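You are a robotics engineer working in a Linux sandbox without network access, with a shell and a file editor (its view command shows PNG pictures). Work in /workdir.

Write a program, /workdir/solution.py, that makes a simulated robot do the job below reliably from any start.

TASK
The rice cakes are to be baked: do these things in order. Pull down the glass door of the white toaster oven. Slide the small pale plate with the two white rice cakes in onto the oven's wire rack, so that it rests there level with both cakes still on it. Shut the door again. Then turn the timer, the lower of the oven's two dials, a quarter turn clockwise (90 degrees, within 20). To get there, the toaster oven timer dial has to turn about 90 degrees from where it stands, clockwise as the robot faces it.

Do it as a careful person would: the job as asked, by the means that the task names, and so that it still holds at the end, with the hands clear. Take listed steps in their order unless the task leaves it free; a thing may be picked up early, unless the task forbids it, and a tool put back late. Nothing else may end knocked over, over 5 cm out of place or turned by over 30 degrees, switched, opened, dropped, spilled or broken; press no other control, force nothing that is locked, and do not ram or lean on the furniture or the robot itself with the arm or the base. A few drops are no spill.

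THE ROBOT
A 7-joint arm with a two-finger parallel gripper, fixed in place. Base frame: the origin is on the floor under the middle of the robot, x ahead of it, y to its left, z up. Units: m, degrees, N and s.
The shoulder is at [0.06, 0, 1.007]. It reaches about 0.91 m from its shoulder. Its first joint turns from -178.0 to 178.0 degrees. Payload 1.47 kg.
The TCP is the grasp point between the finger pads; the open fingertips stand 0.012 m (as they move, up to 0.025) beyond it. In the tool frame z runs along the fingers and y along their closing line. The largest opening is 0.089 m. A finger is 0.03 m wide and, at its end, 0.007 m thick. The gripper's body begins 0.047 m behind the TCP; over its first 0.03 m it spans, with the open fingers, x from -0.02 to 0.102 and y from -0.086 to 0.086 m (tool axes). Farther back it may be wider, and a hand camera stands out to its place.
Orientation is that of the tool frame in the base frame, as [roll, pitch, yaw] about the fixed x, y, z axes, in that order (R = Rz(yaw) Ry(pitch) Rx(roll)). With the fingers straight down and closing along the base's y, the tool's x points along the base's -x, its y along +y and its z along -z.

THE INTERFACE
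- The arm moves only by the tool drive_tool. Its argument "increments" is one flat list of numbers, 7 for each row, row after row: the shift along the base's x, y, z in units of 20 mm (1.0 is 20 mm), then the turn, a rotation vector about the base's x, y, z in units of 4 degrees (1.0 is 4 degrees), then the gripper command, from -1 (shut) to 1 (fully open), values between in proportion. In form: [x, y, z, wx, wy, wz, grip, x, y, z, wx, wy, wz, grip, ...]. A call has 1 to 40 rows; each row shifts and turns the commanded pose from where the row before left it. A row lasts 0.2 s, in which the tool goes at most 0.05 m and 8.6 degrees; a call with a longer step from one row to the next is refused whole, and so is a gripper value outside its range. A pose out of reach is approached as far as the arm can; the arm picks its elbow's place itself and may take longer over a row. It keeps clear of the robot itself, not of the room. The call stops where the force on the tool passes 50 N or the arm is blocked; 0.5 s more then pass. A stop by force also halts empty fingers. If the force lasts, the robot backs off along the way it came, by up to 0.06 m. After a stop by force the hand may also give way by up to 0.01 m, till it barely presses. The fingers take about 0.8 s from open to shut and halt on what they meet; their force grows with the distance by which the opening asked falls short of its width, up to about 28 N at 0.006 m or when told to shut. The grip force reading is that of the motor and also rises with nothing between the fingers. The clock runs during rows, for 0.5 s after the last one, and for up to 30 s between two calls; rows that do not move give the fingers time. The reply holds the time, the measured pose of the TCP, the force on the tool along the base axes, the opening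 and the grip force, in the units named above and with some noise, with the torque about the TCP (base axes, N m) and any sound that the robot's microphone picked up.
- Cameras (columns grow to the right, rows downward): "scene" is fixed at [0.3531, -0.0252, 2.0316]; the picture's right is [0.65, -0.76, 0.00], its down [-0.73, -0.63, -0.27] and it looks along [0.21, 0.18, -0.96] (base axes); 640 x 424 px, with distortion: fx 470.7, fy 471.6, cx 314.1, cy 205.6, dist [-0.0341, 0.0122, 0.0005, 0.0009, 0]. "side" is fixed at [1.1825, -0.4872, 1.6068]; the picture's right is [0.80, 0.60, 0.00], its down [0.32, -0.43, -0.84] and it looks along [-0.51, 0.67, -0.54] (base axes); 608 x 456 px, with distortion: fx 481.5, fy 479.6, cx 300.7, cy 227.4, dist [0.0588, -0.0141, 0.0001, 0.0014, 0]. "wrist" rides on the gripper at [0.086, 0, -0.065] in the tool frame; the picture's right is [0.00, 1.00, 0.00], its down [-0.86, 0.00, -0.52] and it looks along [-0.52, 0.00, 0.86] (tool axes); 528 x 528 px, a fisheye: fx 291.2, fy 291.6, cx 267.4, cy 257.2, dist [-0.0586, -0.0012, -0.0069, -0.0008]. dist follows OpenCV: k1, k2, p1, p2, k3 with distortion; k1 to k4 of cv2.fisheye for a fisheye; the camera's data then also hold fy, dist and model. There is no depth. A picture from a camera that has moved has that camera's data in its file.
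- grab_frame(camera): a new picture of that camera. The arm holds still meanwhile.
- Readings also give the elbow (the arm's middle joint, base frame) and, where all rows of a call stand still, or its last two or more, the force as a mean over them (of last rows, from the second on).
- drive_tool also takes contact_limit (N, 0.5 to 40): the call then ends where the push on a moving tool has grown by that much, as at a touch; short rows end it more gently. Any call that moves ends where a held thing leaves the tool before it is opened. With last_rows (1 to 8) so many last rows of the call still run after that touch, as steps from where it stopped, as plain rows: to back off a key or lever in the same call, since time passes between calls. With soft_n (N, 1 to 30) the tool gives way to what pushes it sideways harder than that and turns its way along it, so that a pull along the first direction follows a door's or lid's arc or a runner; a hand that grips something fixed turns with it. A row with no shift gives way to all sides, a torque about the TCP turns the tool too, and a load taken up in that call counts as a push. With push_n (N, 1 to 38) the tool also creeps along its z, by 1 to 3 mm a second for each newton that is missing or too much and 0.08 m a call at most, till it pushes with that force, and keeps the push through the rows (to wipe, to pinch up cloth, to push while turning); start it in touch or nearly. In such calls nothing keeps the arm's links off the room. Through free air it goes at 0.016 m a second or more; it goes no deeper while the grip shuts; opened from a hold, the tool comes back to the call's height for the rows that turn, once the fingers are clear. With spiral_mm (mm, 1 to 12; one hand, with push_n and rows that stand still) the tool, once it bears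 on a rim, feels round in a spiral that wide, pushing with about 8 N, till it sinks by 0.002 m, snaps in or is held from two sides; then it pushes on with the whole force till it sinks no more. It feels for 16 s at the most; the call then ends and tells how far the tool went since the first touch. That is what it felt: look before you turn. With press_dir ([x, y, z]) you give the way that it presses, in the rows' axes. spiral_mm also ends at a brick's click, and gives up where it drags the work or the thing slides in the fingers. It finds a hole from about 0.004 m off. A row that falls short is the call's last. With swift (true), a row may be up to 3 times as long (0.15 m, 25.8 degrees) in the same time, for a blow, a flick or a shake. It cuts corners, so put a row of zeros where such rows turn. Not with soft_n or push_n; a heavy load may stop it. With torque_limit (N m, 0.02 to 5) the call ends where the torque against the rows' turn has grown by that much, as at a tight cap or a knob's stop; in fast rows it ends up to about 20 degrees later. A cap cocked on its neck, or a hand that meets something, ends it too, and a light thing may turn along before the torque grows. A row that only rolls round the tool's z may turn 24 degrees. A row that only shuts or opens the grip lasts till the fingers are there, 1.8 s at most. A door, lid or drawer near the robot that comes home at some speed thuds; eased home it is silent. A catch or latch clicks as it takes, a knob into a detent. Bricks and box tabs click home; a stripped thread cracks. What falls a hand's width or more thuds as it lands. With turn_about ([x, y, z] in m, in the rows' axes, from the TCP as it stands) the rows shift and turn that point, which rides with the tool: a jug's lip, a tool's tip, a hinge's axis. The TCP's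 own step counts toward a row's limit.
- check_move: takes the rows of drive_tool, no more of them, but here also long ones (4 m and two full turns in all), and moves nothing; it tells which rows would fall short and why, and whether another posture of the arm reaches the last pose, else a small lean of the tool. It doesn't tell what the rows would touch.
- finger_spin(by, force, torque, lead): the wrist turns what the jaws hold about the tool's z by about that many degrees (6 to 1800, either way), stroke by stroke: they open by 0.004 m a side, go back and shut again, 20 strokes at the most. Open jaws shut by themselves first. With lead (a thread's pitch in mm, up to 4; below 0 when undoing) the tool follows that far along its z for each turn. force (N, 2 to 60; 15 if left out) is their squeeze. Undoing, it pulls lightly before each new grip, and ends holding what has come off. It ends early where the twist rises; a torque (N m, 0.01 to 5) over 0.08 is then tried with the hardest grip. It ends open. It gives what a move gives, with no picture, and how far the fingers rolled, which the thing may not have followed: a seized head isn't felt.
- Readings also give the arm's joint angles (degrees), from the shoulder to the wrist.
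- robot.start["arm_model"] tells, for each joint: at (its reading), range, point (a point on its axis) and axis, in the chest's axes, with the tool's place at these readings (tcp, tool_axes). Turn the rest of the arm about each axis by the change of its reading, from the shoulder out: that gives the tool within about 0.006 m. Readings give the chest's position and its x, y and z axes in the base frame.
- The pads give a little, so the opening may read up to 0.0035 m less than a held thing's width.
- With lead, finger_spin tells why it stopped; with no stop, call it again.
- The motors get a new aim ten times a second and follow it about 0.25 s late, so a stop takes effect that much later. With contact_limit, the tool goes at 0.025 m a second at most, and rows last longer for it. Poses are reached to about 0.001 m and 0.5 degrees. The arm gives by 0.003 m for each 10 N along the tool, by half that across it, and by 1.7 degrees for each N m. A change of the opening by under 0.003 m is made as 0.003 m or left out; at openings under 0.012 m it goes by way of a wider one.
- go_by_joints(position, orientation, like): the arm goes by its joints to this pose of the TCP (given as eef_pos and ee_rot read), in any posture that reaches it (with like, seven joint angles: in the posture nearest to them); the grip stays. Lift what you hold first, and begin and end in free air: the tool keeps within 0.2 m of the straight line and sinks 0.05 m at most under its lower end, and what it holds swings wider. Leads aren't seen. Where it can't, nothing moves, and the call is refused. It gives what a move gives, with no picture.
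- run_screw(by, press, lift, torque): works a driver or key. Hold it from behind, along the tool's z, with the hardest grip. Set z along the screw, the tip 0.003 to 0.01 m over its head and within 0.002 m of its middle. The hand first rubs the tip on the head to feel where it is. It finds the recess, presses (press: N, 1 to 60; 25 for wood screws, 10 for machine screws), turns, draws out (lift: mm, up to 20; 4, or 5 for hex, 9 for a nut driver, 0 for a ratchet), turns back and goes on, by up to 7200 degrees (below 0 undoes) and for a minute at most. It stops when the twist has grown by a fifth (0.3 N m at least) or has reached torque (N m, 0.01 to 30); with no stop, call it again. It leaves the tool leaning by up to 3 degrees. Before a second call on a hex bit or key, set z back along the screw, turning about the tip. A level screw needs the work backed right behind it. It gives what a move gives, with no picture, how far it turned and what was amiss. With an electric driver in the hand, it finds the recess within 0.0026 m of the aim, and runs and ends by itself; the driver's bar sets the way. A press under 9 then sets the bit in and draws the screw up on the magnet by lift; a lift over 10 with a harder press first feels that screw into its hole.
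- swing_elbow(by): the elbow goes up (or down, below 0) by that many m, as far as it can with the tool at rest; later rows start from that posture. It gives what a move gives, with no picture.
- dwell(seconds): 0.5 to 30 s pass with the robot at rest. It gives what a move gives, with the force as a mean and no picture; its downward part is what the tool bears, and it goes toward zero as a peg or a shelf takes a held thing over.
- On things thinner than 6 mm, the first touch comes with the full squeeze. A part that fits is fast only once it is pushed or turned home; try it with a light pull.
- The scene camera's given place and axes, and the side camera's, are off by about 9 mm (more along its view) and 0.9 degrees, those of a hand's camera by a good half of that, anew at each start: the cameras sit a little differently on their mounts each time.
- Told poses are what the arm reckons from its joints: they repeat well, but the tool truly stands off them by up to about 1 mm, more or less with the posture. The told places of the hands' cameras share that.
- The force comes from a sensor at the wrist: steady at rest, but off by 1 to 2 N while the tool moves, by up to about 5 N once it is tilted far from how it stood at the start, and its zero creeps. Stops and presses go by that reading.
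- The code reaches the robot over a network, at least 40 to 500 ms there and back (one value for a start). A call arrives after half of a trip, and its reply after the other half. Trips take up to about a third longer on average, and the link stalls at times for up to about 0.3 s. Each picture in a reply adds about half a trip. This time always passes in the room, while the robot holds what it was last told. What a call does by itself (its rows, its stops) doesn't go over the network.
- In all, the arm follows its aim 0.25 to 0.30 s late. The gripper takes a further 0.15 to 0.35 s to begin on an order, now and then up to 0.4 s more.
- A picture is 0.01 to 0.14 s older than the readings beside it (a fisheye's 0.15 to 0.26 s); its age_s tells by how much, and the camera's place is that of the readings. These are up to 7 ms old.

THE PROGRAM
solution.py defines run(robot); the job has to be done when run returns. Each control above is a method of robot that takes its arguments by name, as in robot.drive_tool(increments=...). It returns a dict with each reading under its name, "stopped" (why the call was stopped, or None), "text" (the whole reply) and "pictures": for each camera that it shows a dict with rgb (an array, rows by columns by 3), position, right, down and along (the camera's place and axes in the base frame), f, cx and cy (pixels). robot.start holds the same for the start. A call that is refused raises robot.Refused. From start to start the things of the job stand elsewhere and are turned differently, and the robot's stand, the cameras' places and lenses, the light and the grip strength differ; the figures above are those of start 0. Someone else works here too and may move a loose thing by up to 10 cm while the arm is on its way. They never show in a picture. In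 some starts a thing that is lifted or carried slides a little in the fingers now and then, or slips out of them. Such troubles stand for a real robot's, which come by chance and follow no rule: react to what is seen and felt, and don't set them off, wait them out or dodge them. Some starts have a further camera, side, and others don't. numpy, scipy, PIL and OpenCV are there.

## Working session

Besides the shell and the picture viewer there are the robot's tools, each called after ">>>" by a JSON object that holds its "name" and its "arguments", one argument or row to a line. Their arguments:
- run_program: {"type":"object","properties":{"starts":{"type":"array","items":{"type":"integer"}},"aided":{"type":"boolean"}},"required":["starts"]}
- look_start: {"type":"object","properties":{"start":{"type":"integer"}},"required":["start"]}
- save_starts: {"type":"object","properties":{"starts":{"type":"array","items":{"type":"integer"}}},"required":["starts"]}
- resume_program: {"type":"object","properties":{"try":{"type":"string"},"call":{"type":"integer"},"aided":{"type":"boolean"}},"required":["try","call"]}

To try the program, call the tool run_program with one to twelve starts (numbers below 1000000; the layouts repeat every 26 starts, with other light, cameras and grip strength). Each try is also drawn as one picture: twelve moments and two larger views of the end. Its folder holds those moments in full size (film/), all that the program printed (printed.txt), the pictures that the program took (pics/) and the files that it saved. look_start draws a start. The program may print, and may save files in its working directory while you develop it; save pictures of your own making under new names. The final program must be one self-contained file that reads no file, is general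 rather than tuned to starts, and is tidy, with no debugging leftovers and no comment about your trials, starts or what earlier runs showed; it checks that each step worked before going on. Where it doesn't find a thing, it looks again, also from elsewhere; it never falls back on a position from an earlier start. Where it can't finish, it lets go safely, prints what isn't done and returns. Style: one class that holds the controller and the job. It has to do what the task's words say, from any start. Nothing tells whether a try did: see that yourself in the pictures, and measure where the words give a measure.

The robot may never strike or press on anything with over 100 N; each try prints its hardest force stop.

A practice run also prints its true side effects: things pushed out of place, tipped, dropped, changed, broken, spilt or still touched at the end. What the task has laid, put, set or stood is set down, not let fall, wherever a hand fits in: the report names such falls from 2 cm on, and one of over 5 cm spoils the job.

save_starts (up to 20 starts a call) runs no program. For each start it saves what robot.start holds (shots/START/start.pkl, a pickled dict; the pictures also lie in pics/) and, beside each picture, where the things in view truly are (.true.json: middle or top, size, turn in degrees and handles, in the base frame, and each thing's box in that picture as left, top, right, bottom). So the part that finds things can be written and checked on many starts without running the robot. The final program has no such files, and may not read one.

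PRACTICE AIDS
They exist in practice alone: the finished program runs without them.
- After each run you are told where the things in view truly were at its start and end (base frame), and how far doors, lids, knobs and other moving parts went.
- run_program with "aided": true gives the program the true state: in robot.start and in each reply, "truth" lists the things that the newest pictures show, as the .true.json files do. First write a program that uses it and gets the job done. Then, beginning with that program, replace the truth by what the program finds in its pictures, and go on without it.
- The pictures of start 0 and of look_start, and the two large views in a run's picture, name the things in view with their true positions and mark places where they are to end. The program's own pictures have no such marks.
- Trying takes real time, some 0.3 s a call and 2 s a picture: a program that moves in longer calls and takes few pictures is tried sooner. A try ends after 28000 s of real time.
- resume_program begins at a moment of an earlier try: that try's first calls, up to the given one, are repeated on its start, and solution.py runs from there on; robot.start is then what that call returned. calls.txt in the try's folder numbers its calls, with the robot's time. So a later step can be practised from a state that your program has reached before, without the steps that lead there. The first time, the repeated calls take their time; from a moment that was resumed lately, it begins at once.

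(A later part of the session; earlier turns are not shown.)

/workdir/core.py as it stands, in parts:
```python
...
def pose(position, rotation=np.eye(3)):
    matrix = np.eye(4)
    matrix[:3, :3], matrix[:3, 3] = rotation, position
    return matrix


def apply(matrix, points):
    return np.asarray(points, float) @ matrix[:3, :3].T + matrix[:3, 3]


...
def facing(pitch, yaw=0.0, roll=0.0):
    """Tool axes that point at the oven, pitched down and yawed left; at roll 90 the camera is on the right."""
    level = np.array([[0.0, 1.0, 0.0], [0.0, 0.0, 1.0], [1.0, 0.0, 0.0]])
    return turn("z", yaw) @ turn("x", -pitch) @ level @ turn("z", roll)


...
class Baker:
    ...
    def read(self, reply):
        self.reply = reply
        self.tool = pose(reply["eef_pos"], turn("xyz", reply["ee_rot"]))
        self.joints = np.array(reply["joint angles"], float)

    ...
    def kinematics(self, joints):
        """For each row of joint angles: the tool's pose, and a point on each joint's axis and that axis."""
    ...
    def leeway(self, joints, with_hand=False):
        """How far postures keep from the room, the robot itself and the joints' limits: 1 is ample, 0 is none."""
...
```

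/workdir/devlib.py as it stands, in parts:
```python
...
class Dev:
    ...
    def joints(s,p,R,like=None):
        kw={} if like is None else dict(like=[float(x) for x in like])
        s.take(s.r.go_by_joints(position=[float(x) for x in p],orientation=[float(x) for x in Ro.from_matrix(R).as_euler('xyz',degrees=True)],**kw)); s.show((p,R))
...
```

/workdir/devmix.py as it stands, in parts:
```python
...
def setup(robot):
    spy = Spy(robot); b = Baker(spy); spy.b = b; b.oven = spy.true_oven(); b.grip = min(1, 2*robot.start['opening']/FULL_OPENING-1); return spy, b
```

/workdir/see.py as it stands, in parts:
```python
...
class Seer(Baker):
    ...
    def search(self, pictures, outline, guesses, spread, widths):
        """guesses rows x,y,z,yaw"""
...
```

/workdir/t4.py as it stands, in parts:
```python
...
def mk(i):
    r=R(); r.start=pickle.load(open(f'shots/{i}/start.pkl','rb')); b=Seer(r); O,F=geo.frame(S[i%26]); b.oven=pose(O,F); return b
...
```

```bash
cd /workdir && for f in t3.py t4.py t5.py t6.py t7.py t8.py; do echo "=== $f"; cat $f; done; cat mont.py
```

```text
=== t3.py
from t2 import *
for i,k in [(6,'C'),(14,'C')]:
    b=mk(i,k)
    for w in [(-1,38,-90),(-1,48,-90)]: diag(b,b.door_path(w))
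=== t4.py
from see import *
import pickle,time,geo,sys
np.set_printoptions(precision=1,suppress=True,linewidth=200)
S={**{i:'A' for i in (0,1,2,3,5,7,10,11,15,19)},4:'B',9:'B',**{i:'C' for i in (6,13,14,17)},**{i:'D' for i in (8,12,16,18)}}
class R: pass
def mk(i):
    r=R(); r.start=pickle.load(open(f'shots/{i}/start.pkl','rb')); b=Seer(r); O,F=geo.frame(S[i%26]); b.oven=pose(O,F); return b
if __name__=='__main__':
  for i in range(20):
    b=mk(i); out=[]
    for cams in (['scene'],['scene','wrist'],['scene','wrist','side']):
        t=time.time()
        pics=[b.developed(b.robot.start['pictures'][k],k) for k in cams]
        N=60000; be=b.random.uniform(-180,180,N); d=np.sqrt(b.random.uniform(0.35**2,1.0,N))
        g=np.column_stack([d*np.cos(np.radians(be)),d*np.sin(np.radians(be)),b.random.uniform(0.8,0.9,N),be-90+b.random.uniform(-60,60,N)])
        P=b.search(pics,oven_shape(),g,np.array([1,1,1,200]),[0.04,0.04,0.03,0.02,0.015,0.01,0.007])
        s,r=between(np.eye(4),np.linalg.inv(b.oven)@P)
        far=np.linalg.norm(b.places[:,:3,3]-P[:3,3],axis=1)>0.1
        out.append(f'{s*1000} {r[2]:.1f} sc {b.score:.1f} far {far.sum()} t{time.time()-t:.1f}')
    print(i,' | '.join(out))
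=== t5.py
from t4 import *
from multiprocessing import Pool
def rim_pose(foot, yaw, roll, pitch=34.0, lift=0.0):
    rim = foot + turn("z", yaw) @ [0, -0.083, 0.0225]
    up = turn("z", yaw) @ turn("x", -pitch) @ [0, 0, 1]
    return backed(pose(rim + lift * up, facing(pitch, yaw, roll)), 0.0245 - 0.019)
def path(c,way):
    y,yc,roll=way
    g=rim_pose(c,y,roll,37,0.005)
    A=np.array
    return [shifted(backed(g,0.05),[0,0,0.08]),backed(g,0.04),g,rim_pose(c+[0.01,0,0.02],y,roll),
      rim_pose(A([c[0]+0.01,-0.135,0.122]),(y+yc)/2,roll),rim_pose(A([0.17,-0.135,0.122]),yc,roll),rim_pose(A([0.05,-0.12,0.122]),yc,roll),rim_pose(A([-0.042,-0.08,0.122]),yc/2,roll),rim_pose(A([-0.042,0.02,0.122]),0,roll),
      rim_pose(A([-0.042,0.12,0.122]),0,roll)]
def hand_clear(P):
    return min((box_distance(apply(p,HAND_BALLS[:,:3]),((-0.215,-0.03,0),(0.21,0.32,0.26)))-HAND_BALLS[:,3]).min() for p in P[:5])
def job(a):
    i,c=a; b=mk(i); b.door_is_down=True; out=[]
    for roll in (90,-90):
      for y in (0,-20,-40,20):
        row=[]
        for yc in (0,-25,25,45):
            P=path(np.array([*c,0]),(y,yc,roll))
            if hand_clear(P)<0.005: row.append(' hand'); continue
            J,m=b.follow(b.random.uniform(*b.joint_range,(300,7)),b.oven@P[0],40); J=J[m<3e-4]
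            row.append('%5.2f'%max(-0.99,b.rate(J,P).max()) if len(J) else '  -  ')
        out.append(f'r{roll} y{y}:'+''.join(row))
    return f'{S[i]} {c}\n   '+' | '.join(out[:4])+'\n   '+' | '.join(out[4:])
if __name__=='__main__':
    import os; print(os.cpu_count())
    with Pool(4) as p:
        for r in p.imap(job,[(i,c) for i in (0,4,6,8) for c in ((0.29,0.14),(0.3,0.05),(0.42,0.14),(0.5,0.1),(0.36,0.22))]): print(r)
=== t6.py
from t4 import *
import glob
from PIL import Image, ImageDraw
def pics(b,d): return [b.developed(geo.loadpic(f)) for f in sorted(glob.glob(d+'/pics/*_wrist.png'))[1:]]
MS=(0.005,0.005,0.01,0.5,0.5,0.5)
def overlay(b,P,place,corr,name,z=2):
    ims=[]
    for picture,points,normals,found in b.matches:
        im=Image.fromarray(picture['rgb']).resize((528*z,528*z),Image.BICUBIC); D=ImageDraw.Draw(im)
        px=b.pixels(picture,apply(np.linalg.inv(b.camera(picture,corr))@place,points))[0]
        for p,f in zip(px,found):
            p=(p+.5)*z; f=(f+.5)*z; D.line([*p,*(p+(f-p)*5)],fill=(0,255,0)); D.ellipse([p[0]-1,p[1]-1,p[0]+1,p[1]+1],fill=(255,0,0))
        ims.append(im)
    W=Image.new('RGB',(528*z*2,528*z*((len(ims)+1)//2)))
    for j,im in enumerate(ims): W.paste(im,(j%2*528*z,j//2*528*z))
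    W.save(name)
if __name__=='__main__':
  for i in (1,3,4,5,6,8,9,13,14,16):
    b=mk(i); P=pics(b,f'runs/011_start{i}')[:4]; t=time.time()
    place,corr,sup=b.fit(P,oven_front(),b.oven,(.02,.02,.02,0,0,2),MS)
    s,r=between(np.eye(4),np.linalg.inv(b.oven)@place); s2,r2=between(np.eye(4),corr)
    print(i,s*1000,round(r[2],2),'corr',s2*1000,r2,'sup',round(sup,2),'mad',np.median(np.abs(b.misses)).round(2),round(time.time()-t,1))
    if i==6: overlay(b,P,place,corr,'pics/m1.png')
=== t7.py
from t6 import *
import see,re
ST=(1,3,4,5,6,8,9,13,14,16)
B=[mk(i) for i in ST]; PP=[pics(b,f'runs/011_start{i}') for b,i in zip(B,ST)]
TP=[np.array(re.search(r'plate \[(.*?)\]',open(f'runs/011_start{i}/printed.txt').read()).group(1).split(),float)/1000*[1,1,0] for i in ST]
ALL=dict(NOM,RR=0.0845,RH=0.0235,TZ=0.0105,TX=-0.015,TY=0.0515)
keys=list(ALL); x=np.zeros(len(keys)+6*len(ST))
def fingers(TZ,TX,TY):
    X,Y,Z=np.eye(3)
    return np.vstack([line((a,s*y,z),(c,s*y,z2),br*1.,X,8) for s in(-1,1) for a,c,y,z,z2,br in((-.011,.011,.0444,TZ,TZ,Z),(TX,TX,.0444,-0.015,0.006,-X),(.015,.015,TY,-0.002,0.007,s*Y))])
def models(x):
    g={k:ALL[k]+x[j]*0.001 for j,k in enumerate(keys)}
    return oven_front(**{k:g[k] for k in NOM}),rim(g['RR'],g['RH']),fingers(g['TZ'],g['TX'],g['TY'])
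def corr(x,s): return nudge(x[len(keys)+6*s:][:6]*[.001,.001,.001,.1,.1,.1])
for s,(b,P) in enumerate(zip(B,PP)):
    _,c,_=b.fit(P[:4],oven_front(),b.oven,(0,)*6,MS,(12,8,5,3)); d,r=between(np.eye(4),c); x[len(keys)+6*s:][:6]=np.r_[d*1000,r*10]
for reach in (9,6,4,3,3):
    M=[]; OO=models(x)
    for s,(b,P) in enumerate(zip(B,PP)):
        views=[(v,p,0,np.linalg.inv(p['pose'])@b.oven) for v,p in enumerate(P[:4])]+[(4,P[4],1,np.linalg.inv(P[4]['pose'])@b.oven@pose(TP[s])),(5,dict(P[0],on_hand=False),2,np.linalg.inv(b.mount))]
        for v,p,k,T0 in views:
            O=OO[k]; T=np.linalg.inv(corr(x,s))@T0; eye=np.linalg.inv(T)[:3,3]
            im=lambda q:b.pixels(p,apply(T,q)); px,seen=im(O[:,0])
            n=(im(O[:,0]+1e-4*O[:,1])[0]-px)@[[0,1],[-1,0]]; n*=np.sign(((im(O[:,0]+1e-4*O[:,2])[0]-px)*n).sum(1,keepdims=True))/np.linalg.norm(n,axis=1,keepdims=True)
            off,rise=strongest_rise(p['blue'],px,n,reach); g=np.where(seen&(rise>0.03)&(((eye-O[:,0])*O[:,3]).sum(1)>0))[0]
            M.append((s,v,p,g,n[g],(px+off[:,None]*n)[g],T0,k))
    def miss(x):
        O=models(x); C=[np.linalg.inv(corr(x,s)) for s in range(len(ST))]
        return [((B[s].pixels(p,apply(C[s]@T,O[k][g,0]))[0]-f)*n).sum(1) for s,v,p,g,n,f,T,k in M]
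    x=least_squares(lambda x:np.r_[np.arcsinh(np.concatenate(miss(x))/(reach/6)),x/5],x,max_nfev=10).x
print({k:round(float(ALL[k]+x[j]*0.001),4) for j,k in enumerate(keys)})
m=miss(x); print('mad',[np.median(np.abs(np.concatenate([a for a,e in zip(m,M) if e[1]==v]))).round(2) for v in range(6)])
O=models(x)
for s,(b,P) in enumerate(zip(B,PP)):
    true=b.oven
    b.oven,b.correction,sup=b.fit(P[:4],O[0],b.oven,(.02,.02,.02,0,0,2),MS,(12,8,5,3))
    d,r=between(np.eye(4),np.linalg.inv(true)@b.oven); s2,r2=between(np.eye(4),b.correction)
    pl,_,sup=b.fit(P[4:],O[1],b.oven@pose(TP[s]),(.01,.01,.0,0,0,0),reaches=(6,4,3))
    tip=apply(b.mount@b.correction@np.linalg.inv(corr(x,s))@np.linalg.inv(b.mount),[0,0,0.02])-[0,0,0.02]
    print(ST[s],x[len(keys)+6*s:][:6].round(1),'free',(d*1000).round(1),round(r[2],2),'tip',tip*1000,'plate',(apply(np.linalg.inv(true),pl[:3,3])-TP[s])*1000)
=== t8.py
from t6 import *
def ortho(b,p,n,c,half=0.025,res=0.0002):
    a=np.arange(-half,half,res); U,Z=np.meshgrid(c[0]+a,c[1]-a)
    px=b.pixels(p,apply(np.linalg.inv(b.camera(p))@b.oven,np.stack([U,0*U+n,Z],-1)))[0].astype(np.float32)
    im=cv2.remap(p['rgb'],px[...,0],px[...,1],cv2.INTER_CUBIC); im=(255*(im/255.)**0.6).astype(np.uint8)
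    k=len(a)//2; im[k,::4]=(255,0,0); im[::4,k]=(255,0,0)
    for t in(-50,-25,25,50): im[k-3:k+4,k+t]=(0,255,0); im[k+t,k-3:k+4]=(0,255,0)
    return im
b=mk(0); P=pics(b,'runs/007_start0'); _,b.correction,sup=b.fit(P[:4],oven_front(),b.oven,(0,)*6,MS,(12,8,5,3)); print(sup,between(np.eye(4),b.correction))
Q=[b.developed(geo.loadpic(f'runs/010_start0/pics/{k}_wrist.png')) for k in (137,152)]
rows=[np.hstack([ortho(b,p,n,(0.1715,0.09)) for p in (P[1],P[2],P[3],P[6],*Q)]) for n in (-0.024,-0.028,-0.032)]
Image.fromarray(np.vstack(rows)).save('pics/m1.png')
import sys
from PIL import Image
out=sys.argv[1];cols=int(sys.argv[2]);sz=int(sys.argv[3]);fs=sys.argv[4:]
ims=[Image.open(f).convert('RGB') for f in fs]
ims=[im.resize((sz,int(sz*im.size[1]/im.size[0])),Image.LANCZOS) for im in ims]
h=max(im.size[1] for im in ims)
W=Image.new('RGB',(sz*cols,h*((len(ims)+cols-1)//cols)))
for j,im in enumerate(ims): W.paste(im,((j%cols)*sz,(j//cols)*h))
W.save(out)
```

```bash
cd /workdir && cat runs/010_start0/printed.txt | cut -c1-200 | head -90; ls runs/010_start0 runs/010_start0/pics; ls runs
```

```text
  TRUTH  door 88.0 plate [362.  145.7  12. ] tilt 0 dial 0.0
   PLAN (0, 0, 90) 1.0 1 [143.4 -81.7 -89.6  58.9 -58.2  46.5  58.5]
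1 run:go_by t=64.8 L=[172.3 -87.5 444.6] F=[-0.3  0.1  0.4] T=[-3.5  2.1 -4. ] o=88.6 q=[109, -59, -59, 111, 69, -16, -25] 
2 run:go_by t=66.6 L=[264.2 -61.7 503.5] F=[-0.4 -0.1  0.3] T=[-3.5  2.1 -5. ] o=88.6 q=[121, -66, -69, 92, 32, 5, -2] 
3 run:go_by t=68.4 L=[304.8  -2.6 390. ] F=[-0.4  0.  -0.1] T=[ 2.8  1.4 -6. ] o=88.6 q=[132, -74, -80, 76, -12, 25, 27] 
4 run:go_by t=70.0 L=[361.5  21.1 139.6] F=[0.1 0.1 0.4] T=[-5.7  1.4  3. ] o=88.6 q=[143, -81, -91, 59, -57, 46, 58] 
6 run:drive t=72.0 L=[361.5  21.4 139.8] F=[-0.4  0.5 -0.2] T=[-2.1 -2.1 -4. ] o=20.3 q=[143, -81, -91, 60, -57, 46, 59] mean force: [0.1, 0.23, 0.02]
7 run:drive t=74.1 L=[362.4  29.8  53.7] F=[-0.3  0.4  0.1] T=[-3.5 -2.1 -2. ] o=20.3 q=[144, -88, -95, 60, -59, 39, 56] 
8 run:drive t=76.3 L=[361.7  61.4  29.9] F=[-1.  -1.   1.9] T=[ 0.   2.8 -1. ] o=20.3 q=[154, -91, -94, 48, -57, 40, 51] 
9 run:drive t=77.9 L=[362.3  61.4  29.7] F=[0.4 0.7 1.3] T=[15.6 19.8 -9. ] o=3.2 q=[154, -91, -94, 47, -57, 40, 51] mean force: [0.43, 0.32, 1.0]
  TRUTH shut door 88.0 plate [362.  145.7  12. ] tilt 0 dial 0.0
10 run:drive t=80.1 L=[371.9  57.6  44.4] F=[-0.2  0.1 -3.5] T=[-27.6  -0.7  -1. ] o=3.2 q=[153, -91, -92, 47, -56, 39, 48] mean force: [0.06, 0.01, -3.19]
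  TRUTH lifted door 88.0 plate [371.2 142.1  28. ] tilt 1 dial 0.0
11 run:drive t=88.9 L=[ -41.6 -172.8  147.1] F=[-0.1 -0.2 -3.3] T=[-28.3  -0.    0. ] o=3.2 q=[84, -57, -70, 155, -100, 17, 138] 
12 run:drive t=91.3 L=[ -41.  -137.6  147.9] F=[-0.2 -0.1 -3.7] T=[-24.   -1.4  -2. ] o=3.2 q=[95, -55, -74, 148, -104, 19, 144] mean force: [0.03, 0.28, -3.38]
  TRUTH front door 88.0 plate [-41.7 -53.  131. ] tilt 1 dial 0.0
13 run:drive t=98.9 L=[-40.4  30.8 147.7] F=[-0.1 -0.  -3.1] T=[-30.4  -2.1   0. ] o=3.2 q=[136, -55, -95, 116, -106, 25, 146] 
  TRUTH in door 88.0 plate [-41. 116. 131.] tilt 1 dial 0.0
15 run:drive t=101.9 L=[-41.   30.7 141.1] F=[-0.4 -0.1 -0.7] T=[-19.8   5.7  -4. ] o=3.2 q=[137, -56, -95, 117, -108, 25, 147] stopped in row 11: the force on the tool changed by as much as was asked
  TRUTH down door 88.0 plate [-41. 116. 126.] tilt 1 dial 0.0
16 run:drive t=103.3 L=[-40.9  30.9 141.3] F=[-0.1  0.1  0.4] T=[-6.4 -0.7 -1. ] o=14.0 q=[137, -56, -95, 117, -108, 25, 147] mean force: [-0.09, 0.11, -0.16]
  TRUTH open door 88.0 plate [-41. 116. 125.] tilt 0 dial 0.0
17 run:drive t=107.4 L=[-41.2 -28.5 152.1] F=[-0.1  0.2  0. ] T=[-2.1  0.7 -1. ] o=14.0 q=[123, -53, -87, 128, -105, 23, 147] 
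  TRUTH out door 88.0 plate [-41. 116. 125.] tilt 0 dial 0.0
19 run:drive t=109.9 L=[ -40.8 -108.   240.2] F=[0.3 0.3 0.1] T=[-2.1  2.1  4. ] o=14.0 q=[99, -57, -63, 139, -80, 30, 128] 
   PLAN (1, 0, -90) 0.93 1 [ 94.1 -47.4 -48.5 123.8 129.6 -33.2 109.6]
21 run:go_by t=112.0 L=[-63.1 -98.2 320.4] F=[-0.1  0.1  0.1] T=[-3.5 -2.1  0. ] o=14.0 q=[97, -53, -59, 137, -33, 16, 120] 
22 run:go_by t=113.6 L=[-16.9 -86.8 395.2] F=[-0.4  0.2 -0.1] T=[ 0.7 -0.7 -3. ] o=14.0 q=[97, -52, -56, 133, 8, 5, 118] 
23 run:go_by t=115.1 L=[ 59.2 -92.4 402.5] F=[-0.4  0.1  0.1] T=[ 0.7  0.7 -4. ] o=14.0 q=[96, -52, -55, 130, 44, -8, 118] 
24 run:go_by t=116.8 L=[  87.3 -120.7  339.7] F=[-0.1 -0.2  0.1] T=[ 0.   1.4 -1. ] o=14.0 q=[92, -46, -51, 127, 90, -17, 113] 
25 run:go_by t=118.4 L=[  17.6 -170.1  269.6] F=[-0.3  0.1  0.2] T=[-2.8 -1.4 -4. ] o=14.0 q=[93, -46, -48, 124, 132, -32, 108] 
27 run:drive t=119.7 L=[  17.9 -169.6  269.7] F=[-0.2  0.1 -0.1] T=[ 1.4 -1.4 -3. ] o=28.0 q=[93, -46, -49, 123, 132, -32, 108] mean force: [-0.03, 0.23, 0.02]
28 run:drive t=122.5 L=[  18.1 -272.9  -11.2] F=[-0.1  0.1  0.2] T=[-2.1  0.7  0. ] o=28.0 q=[75, -60, -111, 163, 101, 31, 72] 
30 run:drive t=124.9 L=[  18.1 -215.5  -14. ] F=[-0.3  0.1  0.2] T=[-1.4 -0.  -3. ] o=28.0 q=[92, -63, -112, 155, 118, 34, 60] 
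31 run:drive t=126.1 L=[  18.4 -215.4  -14.1] F=[-0.4  0.1  0.2] T=[-2.8 -1.4 -5. ] o=19.9 q=[92, -63, -112, 155, 118, 34, 60] mean force: [-0.26, 0.42, 0.22]
32 run:drive t=134.1 L=[  18.4 -117.8  204.2] F=[-0.2 -0.5 -0.7] T=[ 0.7 -0.7  2. ] o=19.9 q=[97, -32, -66, 122, 156, -15, 84] 
33 run:drive t=136.1 L=[  18.4 -117.4  203.4] F=[0.5 2.8 0. ] T=[ 0.7 -6.4  1. ] o=11.5 q=[97, -32, -66, 121, 156, -15, 84] mean force: [0.73, 0.6, -0.18]
34 run:drive t=140.6 L=[ 18.3 -79.1 223.4] F=[ 0.4  2.1 -9.8] T=[-11.3  -5.7  -1. ] o=11.5 q=[111, -29, -75, 112, 155, -18, 86] mean force: [1.64, 1.37, -8.91]
  TRUTH 8 door 8.1 plate [-41. 116. 125.] tilt 0 dial 0.0
35 run:drive t=143.1 L=[ 18.4 -65.2 228.2] F=[ 0.4  2.3 -9.2] T=[-17.   -2.8   1. ] o=11.2 q=[116, -28, -79, 109, 154, -19, 87] mean force: [2.06, 1.43, -9.1]
  TRUTH 4 door 4.1 plate [-41. 116. 125.] tilt 0 dial 0.0
36 run:drive t=145.1 L=[ 18.2 -57.1 230.5] F=[ 0.8  2.2 -7.6] T=[-21.2  -2.8   6. ] o=11.5 q=[119, -28, -82, 107, 154, -20, 88] mean force: [2.08, 0.96, -8.12]
  TRUTH 2 door 1.7 plate [-41. 116. 125.] tilt 0 dial 0.0
37 run:drive t=146.8 L=[ 18.2 -51.2 232.1] F=[ 1.1  9.3 -8.2] T=[ -0.7 -12.  -40. ] o=11.5 q=[121, -28, -83, 106, 154, -19, 88] mean force: [7.73, 5.58, -8.2] heard: click
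  TRUTH 1 door 0.1 plate [-41. 116. 125.] tilt 0 dial 0.0
38 run:drive t=148.7 L=[ 18.2 -51.1 232.2] F=[-0.3 -2.1 -7.5] T=[-26.9   4.2   2. ] o=11.5 q=[121, -28, -83, 106, 154, -19, 88] mean force: [-0.53, -0.38, -7.61]
  TRUTH 0 door -0.0 plate [-41. 116. 125.] tilt 0 dial 0.0
39 run:drive t=150.3 L=[ 18.2 -51.1 232.2] F=[-0.6 -4.8 -8. ] T=[-14.8  14.8  50. ] o=11.5 q=[121, -28, -83, 106, 154, -19, 88] mean force: [-3.59, -2.4, -8.01]
  TRUTH -0.4 door -0.0 plate [-41. 116. 125.] tilt 0 dial 0.0
40 run:drive t=151.8 L=[ 18.2 -51.1 232.2] F=[ -3.  -10.1  -6.7] T=[-17.  -42.4 -31. ] o=11.5 q=[122, -28, -84, 106, 154, -20, 88] mean force: [-8.16, -5.49, -6.9]
  TRUTH -0.8 door -0.0 plate [-41. 116. 125.] tilt 0 dial 0.0
41 run:drive t=154.9 L=[ 18.3 -51.3 231.3] F=[-0.2 -0.1  0.1] T=[-0.7 -0.7 -2. ] o=33.9 q=[121, -28, -83, 106, 154, -19, 88] mean force: [-0.23, 0.14, -1.09]
42 run:drive t=155.9 L=[  18.5 -102.5  261.7] F=[ 0.2  0.1 -0.3] T=[4.2 1.4 2. ] o=33.9 q=[102, -31, -65, 111, 156, -24, 86] 
  TRUTH let go door -0.0 plate [-41. 116. 125.] tilt 0 dial 0.0
44 run:drive t=157.4 L=[  17.7 -153.1  342.3] F=[ 0.4 -0.2  0.2] T=[-1.4  2.8  3. ] o=33.9 q=[94, -36, -52, 105, 154, -38, 88] 
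   PLAN (0, 0) 1.0 1 [ 115.9  -64.3 -122.   126.   -73.1  -40.4   -8.9]
45 run:go_by t=159.3 L=[ 200.7 -184.3  288.7] F=[ 0.1 -0.1  0. ] T=[ 0.7 -0.7  3. ] o=33.9 q=[98, -40, -64, 108, 117, -38, 71] 
46 run:go_by t=160.9 L=[ 335.6 -219.1  270.7] F=[-0.2  0.1  0. ] T=[-1.4 -0.  -3. ] o=33.9 q=[100, -43, -76, 112, 79, -36, 57] 
47 run:go_by t=162.5 L=[ 402.6 -223.7  269.7] F=[-0.4  0.1  0. ] T=[-0.  -1.4 -5. ] o=33.9 q=[105, -49, -87, 115, 41, -39, 40] 
48 run:go_by t=165.4 L=[ 396.3 -188.1  255.8] F=[-0.3 -0.1  0.1] T=[ 0.7  2.1 -2. ] o=33.9 q=[26, 13, -40, 110, 148, 35, -65] 
49 run:go_by t=167.6 L=[ 314.9 -138.7  205.6] F=[-0.4  0.   0.5] T=[-4.2  2.8 -6. ] o=33.9 q=[-41, 14, 33, 119, 138, 48, -119] 
solution.py:430: UserWarning: Gimbal lock detected. Setting third angle to zero since it is not possible to uniquely determine all angles.
  way=b.prepare([(p,r) for p in (0,20,35) for r in (0,180)],dpath); P=dpath(way)
50 run:go_by t=172.0 L=[ 172.  -121.1  120.7] F=[-0.3 -0.1  0.1] T=[-0.7  0.7 -5. ] o=33.9 q=[100, -97, -90, 140, 15, -15, -110] 
52 run:drive t=173.1 L=[ 171.8 -121.   120.7] F=[-0.4 -0.1  0. ] T=[ 2.1  0.7 -7. ] o=25.2 q=[100, -97, -90, 140, 15, -15, -110] mean force: [-0.24, 0.42, 0.01]
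53 run:drive t=174.2 L=[171.8 -70.4  89.5] F=[-0.6  0.4  0. ] T=[-0.7  0.7 -9. ] o=25.2 q=[110, -102, -92, 131, 11, -17, -112] 
55 run:drive t=178.1 L=[171.9 -43.1  90.5] F=[-0.6 -0.4  0.2] T=[ -2.8  -0.  -10. ] o=25.2 q=[116, -102, -91, 127, 10, -18, -112] stopped in row 16: the force on the tool changed by as much as was ask
dn -0.004562802974260793
57 run:drive t=179.0 L=[170.4 -45.   89.3] F=[-0.1  0.1  0. ] T=[ 0.  0. -2.] o=25.2 q=[115, -103, -91, 127, 10, -18, -112] 
58 run:drive t=180.2 L=[171.1 -45.   89.3] F=[1.6 0.7 1. ] T=[  1.4  -4.2 -10. ] o=8.8 q=[116, -103, -91, 127, 10, -18, -112] mean force: [0.42, -0.01, 0.29]
  TRUTH  door -0.0 plate [-41. 116. 125.] tilt 0 dial 0.0
60 run:drive t=183.3 L=[170.8 -45.   89.4] F=[ 0.4 -0.   0.3] T=[ 29.7  -5.7 -18. ] o=8.8 q=[116, -105, -88, 126, 23, -19, -95] mean force: [-0.14, 0.08, 0.57]
  TRUTH  door -0.0 plate [-41. 116. 125.] tilt 0 dial 30.1
61 run:drive t=186.2 L=[170.6 -45.   89.7] F=[-1.3 -0.1  0.1] T=[ 31.1 -11.3 -54. ] o=8.8 q=[116, -108, -84, 125, 36, -20, -79] mean force: [-0.62, 0.6, 0.25]
  TRUTH  door -0.0 plate [-41. 116. 125.] tilt 0 dial 60.2
62 run:drive t=189.2 L=[170.5 -44.9  89.8] F=[-1.1  0.7  0.2] T=[  4.9  -2.1 -62. ] o=8.8 q=[118, -112, -79, 121, 51, -23, -66] mean force: [-0.23, 0.33, 0.21]
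  TRUTH  door -0.0 plate [-41. 116. 125.] tilt 0 dial 89.9
63 run:drive t=190.5 L=[170.6 -44.8  89.7] F=[-0.5  0.4  0.4] T=[-5.7 -0.  -7. ] o=24.8 q=[118, -112, -79, 121, 51, -23, -66] mean force: [-0.26, 0.44, 0.23]
64 run:drive t=191.5 L=[ 170.  -104.5   89.5] F=[-0.4  0.3 -0.1] T=[ 3.5 -0.7 -7. ] o=24.8 q=[105, -109, -83, 131, 56, -19, -67] 
  TRUTH  door -0.0 plate [-41. 116. 125.] tilt 0 dial 89.7
66 run:dwell t=222.4 L=[ 170.4 -104.5   89.6] F=[-0.4 -0.1  0.1] T=[-1.4 -0.  -4. ] o=24.8 q=[105, -108, -83, 130, 56, -19, -67] mean force: [-0.24, 0.42, 0.02]
  TRUTH  door -0.0 plate [-41. 116. 125.] tilt 0 dial 86.6
runs/010_start0:
calls.txt
film
film.png
pics
printed.txt
solution.py

runs/010_start0/pics:
056_wrist.json
056_wrist.png
057_scene.json
057_scene.png
058_scene.json
058_scene.png
070_scene.json
070_scene.png
072_scene.json
072_scene.png
076_scene.json
076_scene.png
079_scene.json
079_scene.png
080_wrist.json
080_wrist.png
082_scene.json
082_scene.png
084_scene.json
084_scene.png
086_scene.json
086_scene.png
087_wrist.json
087_wrist.png
089_wrist.json
089_wrist.png
100_wrist.json
100_wrist.png
108_scene.json
108_scene.png
110_scene.json
110_scene.png
112_scene.json
112_scene.png
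114_scene.json
114_scene.png
116_scene.json
116_scene.png
118_scene.json
118_scene.png
120_scene.json
120_scene.png
123_scene.json
123_scene.png
124_wrist.json
124_wrist.png
137_wrist.json
137_wrist.png
139_wrist.json
139_wrist.png
142_wrist.json
142_wrist.png
143_scene.json
143_scene.png
145_scene.json
145_scene.png
147_scene.json
147_scene.png
149_scene.json
149_scene.png
152_wrist.json
152_wrist.png
153_scene.json
153_scene.png
156_scene.json
156_scene.png
157_wrist.json
157_wrist.png
002_start0
003_start0
004_start10
005_start8
006_start8
007_start0
007_start6
008_start0
009_start0
010_start0
011_start1
011_start13
011_start14
011_start16
011_start3
011_start4
011_start5
011_start6
011_start8
011_start9
```

View /workdir/start0/pics/000_scene.png

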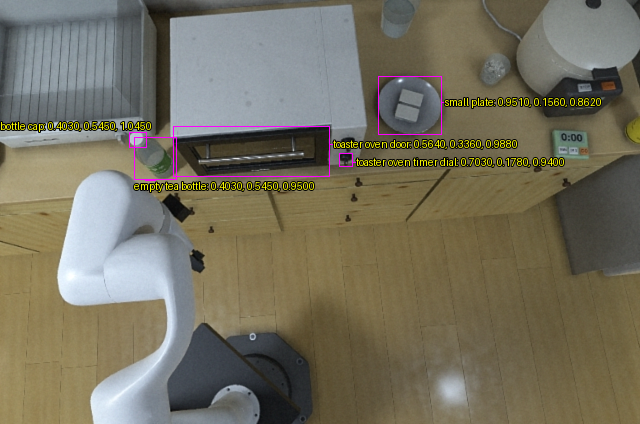

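```bash
cd /workdir && ls runs/009_start0/pics/*wrist.png; python mont.py pics/m1.png 4 400 $(ls runs/009_start0/pics/*wrist.png | tail -n +2 | head -8) runs/010_start0/pics/{080,087,089,100,124,137,152,157}_wrist.png; cat geo.py | head -60
```

```text
runs/009_start0/pics/056_wrist.png
runs/009_start0/pics/066_wrist.png
runs/009_start0/pics/069_wrist.png
runs/009_start0/pics/073_wrist.png
runs/009_start0/pics/076_wrist.png
runs/009_start0/pics/082_wrist.png
runs/009_start0/pics/087_wrist.png
runs/009_start0/pics/099_wrist.png
import numpy as np, cv2, pickle
from scipy.spatial.transform import Rotation as Ro
def project(cam,P):
    P=np.atleast_2d(np.asarray(P,float))-np.array(cam['position'])
    x=P@np.array(cam['right']);y=P@np.array(cam['down']);z=P@np.array(cam['along'])
    d=np.array(cam.get('dist',[0]*5),float)
    if cam.get('model')=='fisheye':
        r=np.hypot(x,y)+1e-12;t=np.arctan2(r,z);t2=t*t
        s=t*(1+t2*(d[0]+t2*(d[1]+t2*(d[2]+t2*d[3]))))/r
        u,v=x*s,y*s
    else:
        x=x/z;y=y/z;r2=x*x+y*y;k=1+r2*(d[0]+r2*(d[1]+r2*d[4]))
        u=x*k+2*d[2]*x*y+d[3]*(r2+2*x*x);v=y*k+d[2]*(r2+2*y*y)+2*d[3]*x*y
    return np.stack([cam['f']*u+cam['cx'],cam.get('fy',cam['f'])*v+cam['cy']],-1)
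def rays(cam,uv):
    uv=np.atleast_2d(np.asarray(uv,float))
    u=(uv[:,0]-cam['cx'])/cam['f'];v=(uv[:,1]-cam['cy'])/cam.get('fy',cam['f'])
    d=np.array(cam.get('dist',[0]*5),float)
    if cam.get('model')=='fisheye':
        td=np.hypot(u,v)+1e-12;t=td.copy()
        for _ in range(20):
            t2=t*t;t=td/(1+t2*(d[0]+t2*(d[1]+t2*(d[2]+t2*d[3]))))
        x,y,z=u/td*np.sin(t),v/td*np.sin(t),np.cos(t)
    else:
        x,y=u.copy(),v.copy()
        for _ in range(20):
            r2=x*x+y*y;k=1+r2*(d[0]+r2*(d[1]+r2*d[4]))
            x,y=(u-2*d[2]*x*y-d[3]*(r2+2*x*x))/k,(v-d[2]*(r2+2*y*y)-2*d[3]*x*y)/k
        z=np.ones_like(x)
    D=x[:,None]*np.array(cam['right'])+y[:,None]*np.array(cam['down'])+z[:,None]*np.array(cam['along'])
    return D/np.linalg.norm(D,axis=1,keepdims=True)
def tri(cams,uvs):
    A=np.zeros((3,3));b=np.zeros(3)
    for c,uv in zip(cams,uvs):
        d=rays(c,uv)[0];M=np.eye(3)-np.outer(d,d);A+=M;b+=M@np.array(c['position'])
    return np.linalg.solve(A,b)
def load(i): return pickle.load(open(f'/workdir/shots/{i}/start.pkl','rb'))
import json
from PIL import Image, ImageDraw
def loadpic(path):
    c=json.load(open(path.replace('.png','.json'))); c['rgb']=np.array(Image.open(path).convert('RGB')); return c
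STANDS={'A':([0.592,0.309],45),'B':([0.35,-0.687],-90),'C':([0.38,0.4505],45),'D':([0.521,-0.521],-45)}
def frame(k):
    o,y=STANDS[k]; y=np.radians(y); n=np.array([np.cos(y),np.sin(y),0]); a=np.array([n[1],-n[0],0])
    return np.array([o[0],o[1],0.85]),np.array([a,n,[0,0,1]]).T
def tolocal(c,k):
    O,F=frame(k); c=dict(c); c['position']=F.T@(np.array(c['position'])-O)
    for a in('right','down','along'): c[a]=F.T@np.array(c[a])
    return c
def ortho(c,axis,val,r1,r2,res=0.0005,grid=0.02,gain=1.0):
    a=np.arange(r1[0],r1[1],res); b=np.arange(r2[1],r2[0],-res); A,B=np.meshgrid(a,b)
    V=np.full(A.shape,val)
    P={1:np.stack([A,V,B],-1),2:np.stack([A,B,V],-1),0:np.stack([V,A,B],-1)}[axis]
    uv=project(c,P.reshape(-1,3)).reshape(A.shape+(2,)).astype(np.float32)
    im=cv2.remap(c['rgb'],uv[...,0],uv[...,1],cv2.INTER_CUBIC)
    im=(255*(im/255.)**(1/gain)).astype(np.uint8)
    I=Image.fromarray(im); D=ImageDraw.Draw(I)
    if grid:
      for x in np.arange(np.ceil(r1[0]/grid),r1[1]/grid)*grid:
        D.text(((x-r1[0])/res+2,2),f'{x*1000:.0f}',fill=(255,255,0))
```

View /workdir/pics/m1.png

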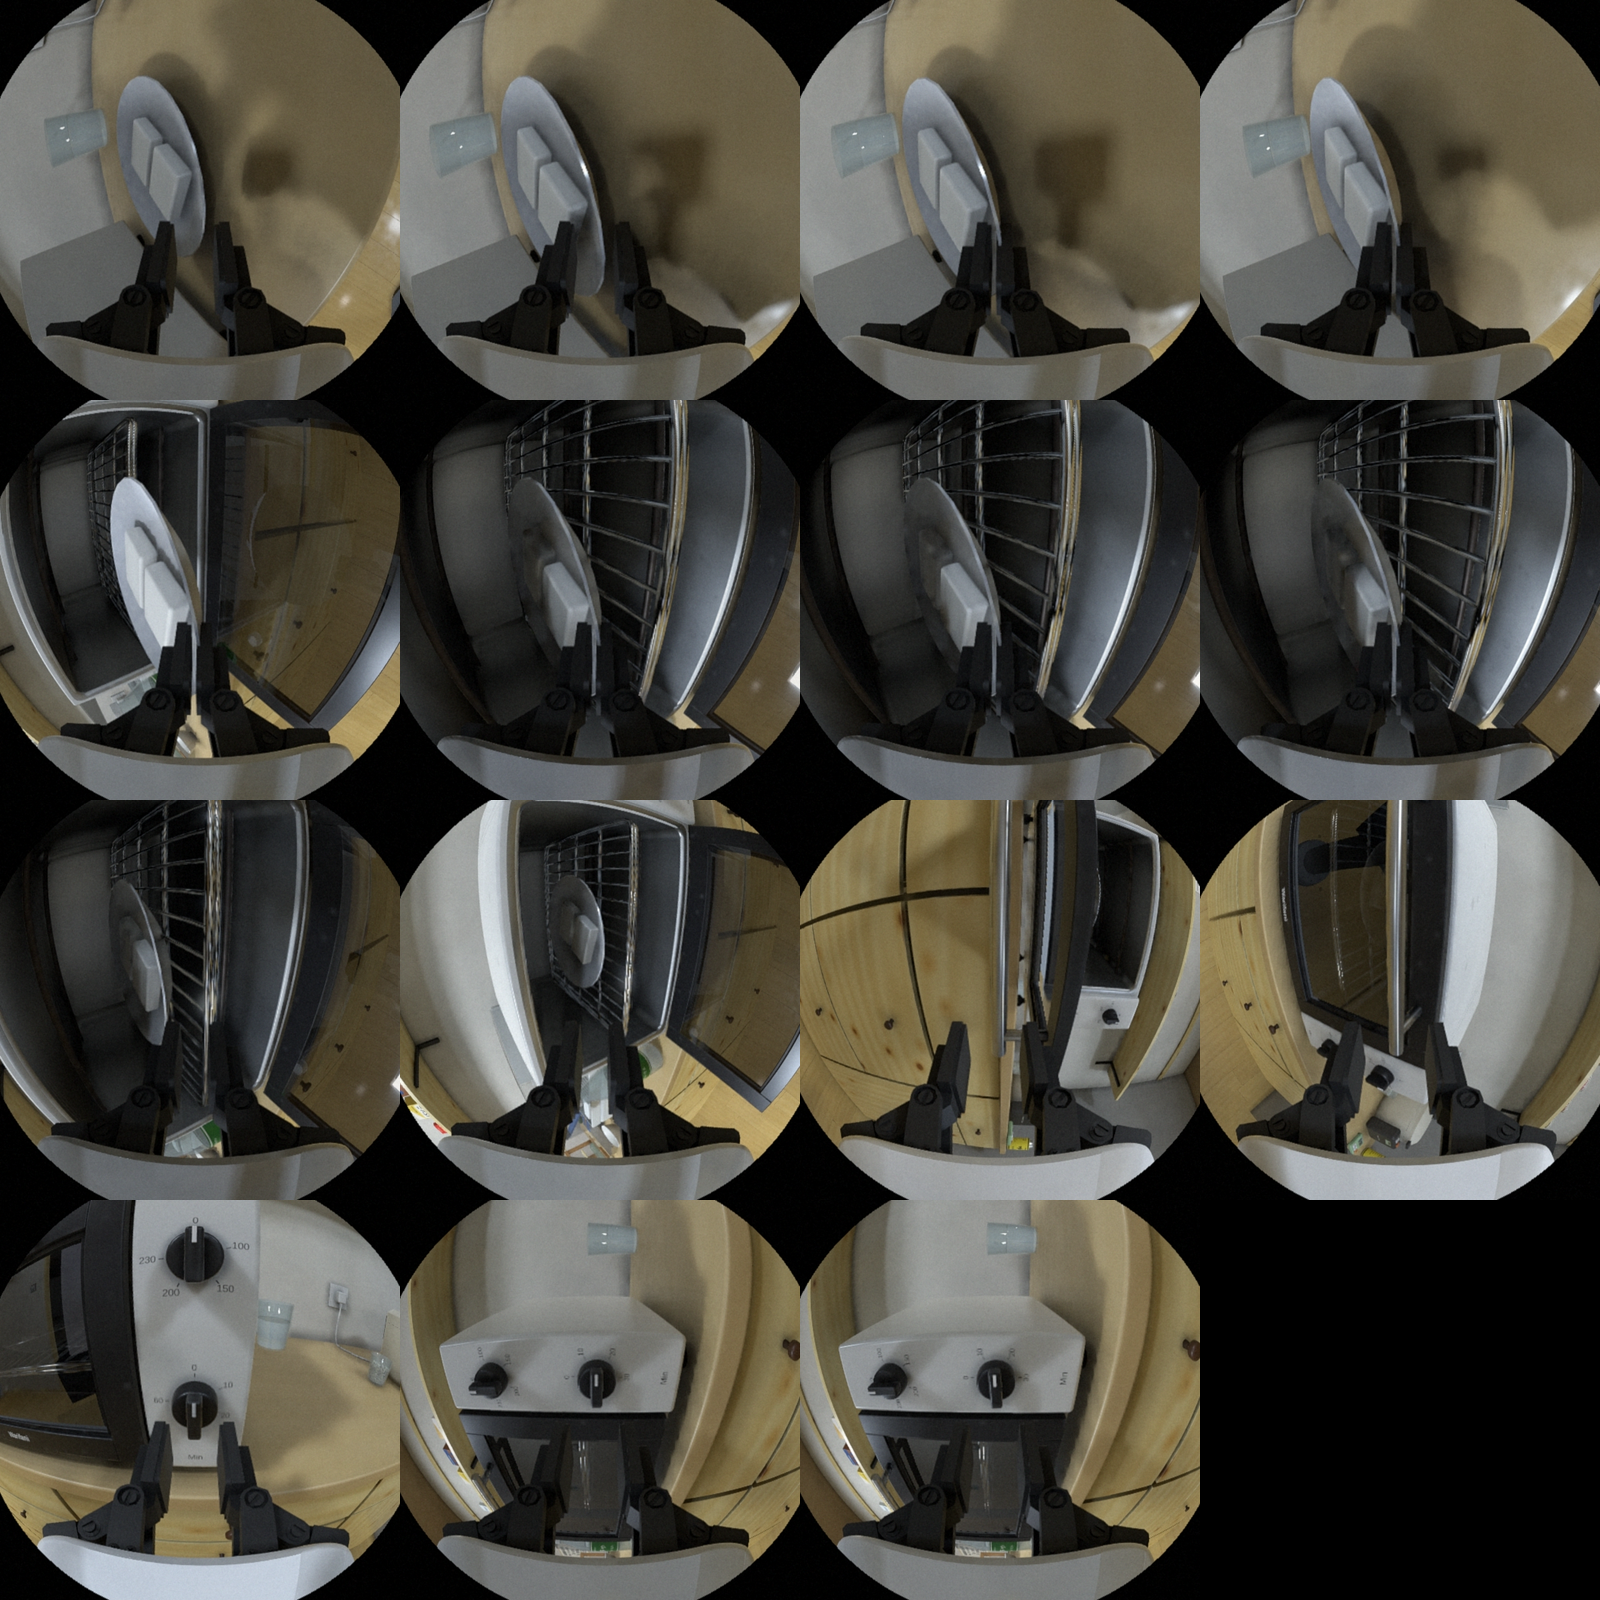

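```bash
cd /workdir && cat > t9.py <<'E'
from t4 import *
b=mk(0); print(b.joint_range)
a=np.array([94,-36,-52,105,154,-38,88.]); e=np.array([115.9,-64.3,-122.,126.,-73.1,-40.4,-8.9])
J=np.array([a+(e-a)*k/6 for k in range(7)])
tool,pts,ax=b.kinematics(J); I=np.linalg.inv(b.oven)
for j,t,p in zip(J,tool,pts):
    print(j,'tcp',apply(I,t[:3,3])*1000,'elbow',apply(I,p[3])*1000,'wrist',apply(I,p[4])*1000,'z',I[:3,:3]@t[:3,2],'x',I[:3,:3]@t[:3,0], b.leeway(j[None],True))
E
python t9.py; grep -n "go_by" runs/010_start0/calls.txt | tail -7 | cut -c1-400; grep -h "REFUSED" runs/*/printed.txt | cut -c1-300 | sort | uniq -c
```

```text
[[-175. -116. -175.   -3. -175.  -95. -175.]
 [ 175.  118.  175.  181.  175.  178.  175.]]
[ 94. -36. -52. 105. 154. -38.  88.] tcp [  19.7 -154.3  340. ] elbow [ -20.3 -659.   413.1] wrist [  22.9 -330.3  528.9] z [-0.   0.9 -0.5] x [-1. -0.  0.] [1.1]
[ 97.7 -40.7 -63.7 108.5 116.2 -38.4  71.8] tcp [ 201.4 -186.   286. ] elbow [   8.7 -662.2  394.4] wrist [  87.  -328.1  468.7] z [ 0.4  0.8 -0.5] x [-0.7 -0.1 -0.7] [1.9]
[101.3 -45.4 -75.3 112.   78.3 -38.8  55.7] tcp [ 335.4 -220.5  268. ] elbow [  36.4 -662.8  372.2] wrist [ 137.6 -327.3  395. ] z [ 0.6  0.7 -0.4] x [-0.1 -0.4 -0.9] [2.6]
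[105.  -50.1 -87.  115.5  40.5 -39.2  39.5] tcp [ 403.4 -224.4  267.1] elbow [  61.7 -660.7  347. ] wrist [ 171.4 -329.1  311. ] z [ 0.7  0.6 -0.2] x [ 0.5 -0.7 -0.5] [2.8]
[108.6 -54.9 -98.7 119.    2.6 -39.6  23.4] tcp [ 396.6 -188.9  253.9] elbow [  84.1 -656.4  319.2] wrist [ 186.3 -335.1  221.1] z [ 0.7  0.8 -0. ] x [ 0.7 -0.6  0.2] [2.8]
[ 112.2  -59.6 -110.3  122.5  -35.2  -40.     7.2] tcp [ 314.7 -138.8  205.2] elbow [ 102.9 -650.2  289.7] wrist [ 181.8 -347.3  130.5] z [0.4 0.9 0. ] x [ 0.5 -0.3  0.8] [1.4]
[ 115.9  -64.3 -122.   126.   -73.1  -40.4   -8.9] tcp [ 171.  -120.5  119.6] elbow [ 117.7 -642.6  259.1] wrist [ 159.2 -367.4   44.8] z [-0.  1. -0.] x [0. 0. 1.] [1.]
79:79 118.4 s go_by_joints
107:107 159.3 s go_by_joints
108:108 160.9 s go_by_joints
109:109 162.5 s go_by_joints
110:110 165.4 s go_by_joints
111:111 167.6 s go_by_joints
112:112 172.0 s go_by_joints
     24   REFUSED go_by_joints it found no way there; nothing moved
```

```bash
cd /workdir && python - <<'E'
import re,glob,numpy as np
for f in sorted(glob.glob('runs/*/printed.txt')):
    L=open(f).read().split('\n'); plan=None; last=None; out=[]
    for l in L+['PLAN end [0 0 0 0 0 0 0]']:
        if 'PLAN' in l:
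            if plan is not None and last is not None and np.abs(plan-last).max()>6: out.append((plan.round().tolist(),last.tolist()))
            m=re.search(r'\[([-\d. ]+)\]\s*$',l); plan=np.array(m.group(1).split(),float) if m else None; last=None
        elif 'go_by' in l and 'q=[' in l:
            last=np.array(re.search(r'q=\[(.*?)\]',l).group(1).split(','),float)
    print(f,sum('PLAN' in l for l in L),out)
E
```

```text
runs/002_start0/printed.txt 0 []
runs/003_start0/printed.txt 0 []
runs/004_start10/printed.txt 0 []
runs/005_start8/printed.txt 0 []
runs/006_start8/printed.txt 0 []
runs/007_start0/printed.txt 13 [([58.0, -57.0, -59.0, 168.0, -47.0, -10.0, -6.0], [57.0, -58.0, -57.0, 169.0, -37.0, -9.0, -14.0]), ([95.0, -102.0, -97.0, 138.0, -5.0, 21.0, -96.0], [100.0, -70.0, -98.0, 134.0, 57.0, 36.0, -140.0])]
runs/007_start6/printed.txt 13 [([-50.0, 98.0, 156.0, 167.0, 93.0, -72.0, -36.0], [-58.0, 95.0, 156.0, 167.0, 96.0, -64.0, -37.0]), ([-77.0, 32.0, 152.0, 169.0, -142.0, 63.0, 144.0], [-72.0, 35.0, 146.0, 170.0, -143.0, 65.0, 141.0]), ([-13.0, 101.0, 131.0, 152.0, -115.0, 113.0, -19.0], [-23.0, 89.0, 129.0, 151.0, -107.0, 99.0, -14.0])]
runs/008_start0/printed.txt 0 []
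runs/009_start0/printed.txt 1 []
runs/010_start0/printed.txt 3 [([116.0, -64.0, -122.0, 126.0, -73.0, -40.0, -9.0], [100.0, -97.0, -90.0, 140.0, 15.0, -15.0, -110.0])]
runs/011_start1/printed.txt 5 []
runs/011_start13/printed.txt 5 []
runs/011_start14/printed.txt 5 []
runs/011_start16/printed.txt 5 []
runs/011_start3/printed.txt 5 []
runs/011_start4/printed.txt 5 []
runs/011_start5/printed.txt 5 []
runs/011_start6/printed.txt 5 [([17.0, -81.0, 17.0, 163.0, -121.0, -33.0, 136.0], [22.0, -79.0, 17.0, 161.0, -127.0, -29.0, 142.0])]
runs/011_start8/printed.txt 5 [([-88.0, -30.0, 14.0, 160.0, -54.0, -40.0, 45.0], [-82.0, -30.0, 10.0, 161.0, -52.0, -37.0, 42.0])]
runs/011_start9/printed.txt 5 []
```

```bash
cd /workdir && grep -c REFUSED runs/*/printed.txt | grep -v ":0"; for d in 006_start8 007_start6; do grep -B3 -A1 REFUSED runs/$d/printed.txt | cut -c1-170 | head -24; echo; done
```

```text
runs/006_start8/printed.txt:24
1 run:drive t=1.7 L=[  -6.4 -342.3  497.1] F=[ 0.1  0.2 -0.4] T=[-4.2  2.8 -1. ] o=88.8 q=[-59, 15, 17, 24, -7, 142, 132] out of reach, approached as far as the arm can: 
2 run:drive t=3.7 L=[  -6.4 -342.6  496.6] F=[-0.   0.1  0. ] T=[-1.4  0.  -1. ] o=13.7 q=[-59, 15, 17, 24, -7, 142, 132] mean force: [-0.04, -0.02, 0.03]
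  REFUSED go_by_joints it found no way there; nothing moved
  REFUSED go_by_joints it found no way there; nothing moved
  REFUSED go_by_joints it found no way there; nothing moved
  REFUSED go_by_joints it found no way there; nothing moved
  REFUSED go_by_joints it found no way there; nothing moved
  REFUSED go_by_joints it found no way there; nothing moved
  REFUSED go_by_joints it found no way there; nothing moved
  REFUSED go_by_joints it found no way there; nothing moved
  REFUSED go_by_joints it found no way there; nothing moved
  REFUSED go_by_joints it found no way there; nothing moved
  REFUSED go_by_joints it found no way there; nothing moved
  REFUSED go_by_joints it found no way there; nothing moved
3 run:drive t=9.8 L=[  -6.6 -342.7  495.8] F=[-0.1 -0.2  0.2] T=[ 2.8 -1.4 -2. ] o=13.7 q=[-60, 14, 17, 26, -5, 140, 133] out of reach, approached as far as the arm can: 
POSE [[-1.0, 0.0069, 0.0053, 0.2834], [0.007, 1.0, 0.0069, -0.274], [-0.0052, 0.007, -1.0, 1.3458], [0.0, 0.0, 0.0, 1.0]]
  REFUSED go_by_joints it found no way there; nothing moved
  REFUSED go_by_joints it found no way there; nothing moved
  REFUSED go_by_joints it found no way there; nothing moved
  REFUSED go_by_joints it found no way there; nothing moved
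  REFUSED go_by_joints it found no way there; nothing moved
  REFUSED go_by_joints it found no way there; nothing moved
  REFUSED go_by_joints it found no way there; nothing moved
  REFUSED go_by_joints it found no way there; nothing moved
```

```bash
cd /workdir && cat > body.py <<'E'
def run(robot):
    spy,b=setup(robot)
    def go(goal,like=None,tag=''):
        o=Rotation.from_matrix(goal[:3,:3]).as_euler('xyz',degrees=True)
        try:
            kw={} if like is None else dict(like=list(map(float,like)))
            b.read(robot.go_by_joints(position=goal[:3,3].tolist(),orientation=o.tolist(),**kw)); b.aim=b.tool
            print(tag,like,'->',b.joints,b.reply['time'],b.reply['stopped'],np.round(b.force,1))
        except robot.Refused as e: print(tag,like,'REFUSED',e)
    base=b.joints.copy(); print(base)
    for like in ([106,-52,-91,116,28,-39,34],[107,-53,-95,118,15,-39,29],[108.6,-55,-99,119,2.6,-39.6,23.4],base,[108.6,-55,-99,119,2.6,-20,23.4],base,[108.6,-55,-99,119,2.6,-39.6,70],base):
        like=np.array(like,float); go(b.kinematics(like[None])[0][0],like)
    for z in (0.34,0.30,0.285,0.275,0.27):
        go(b.oven@pose([0.05,0.06,z],facing(70,0,90)),None,f'z{z}')
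E
cat core.py devmix.py body.py > solution.py
```

```text
(no output)
```

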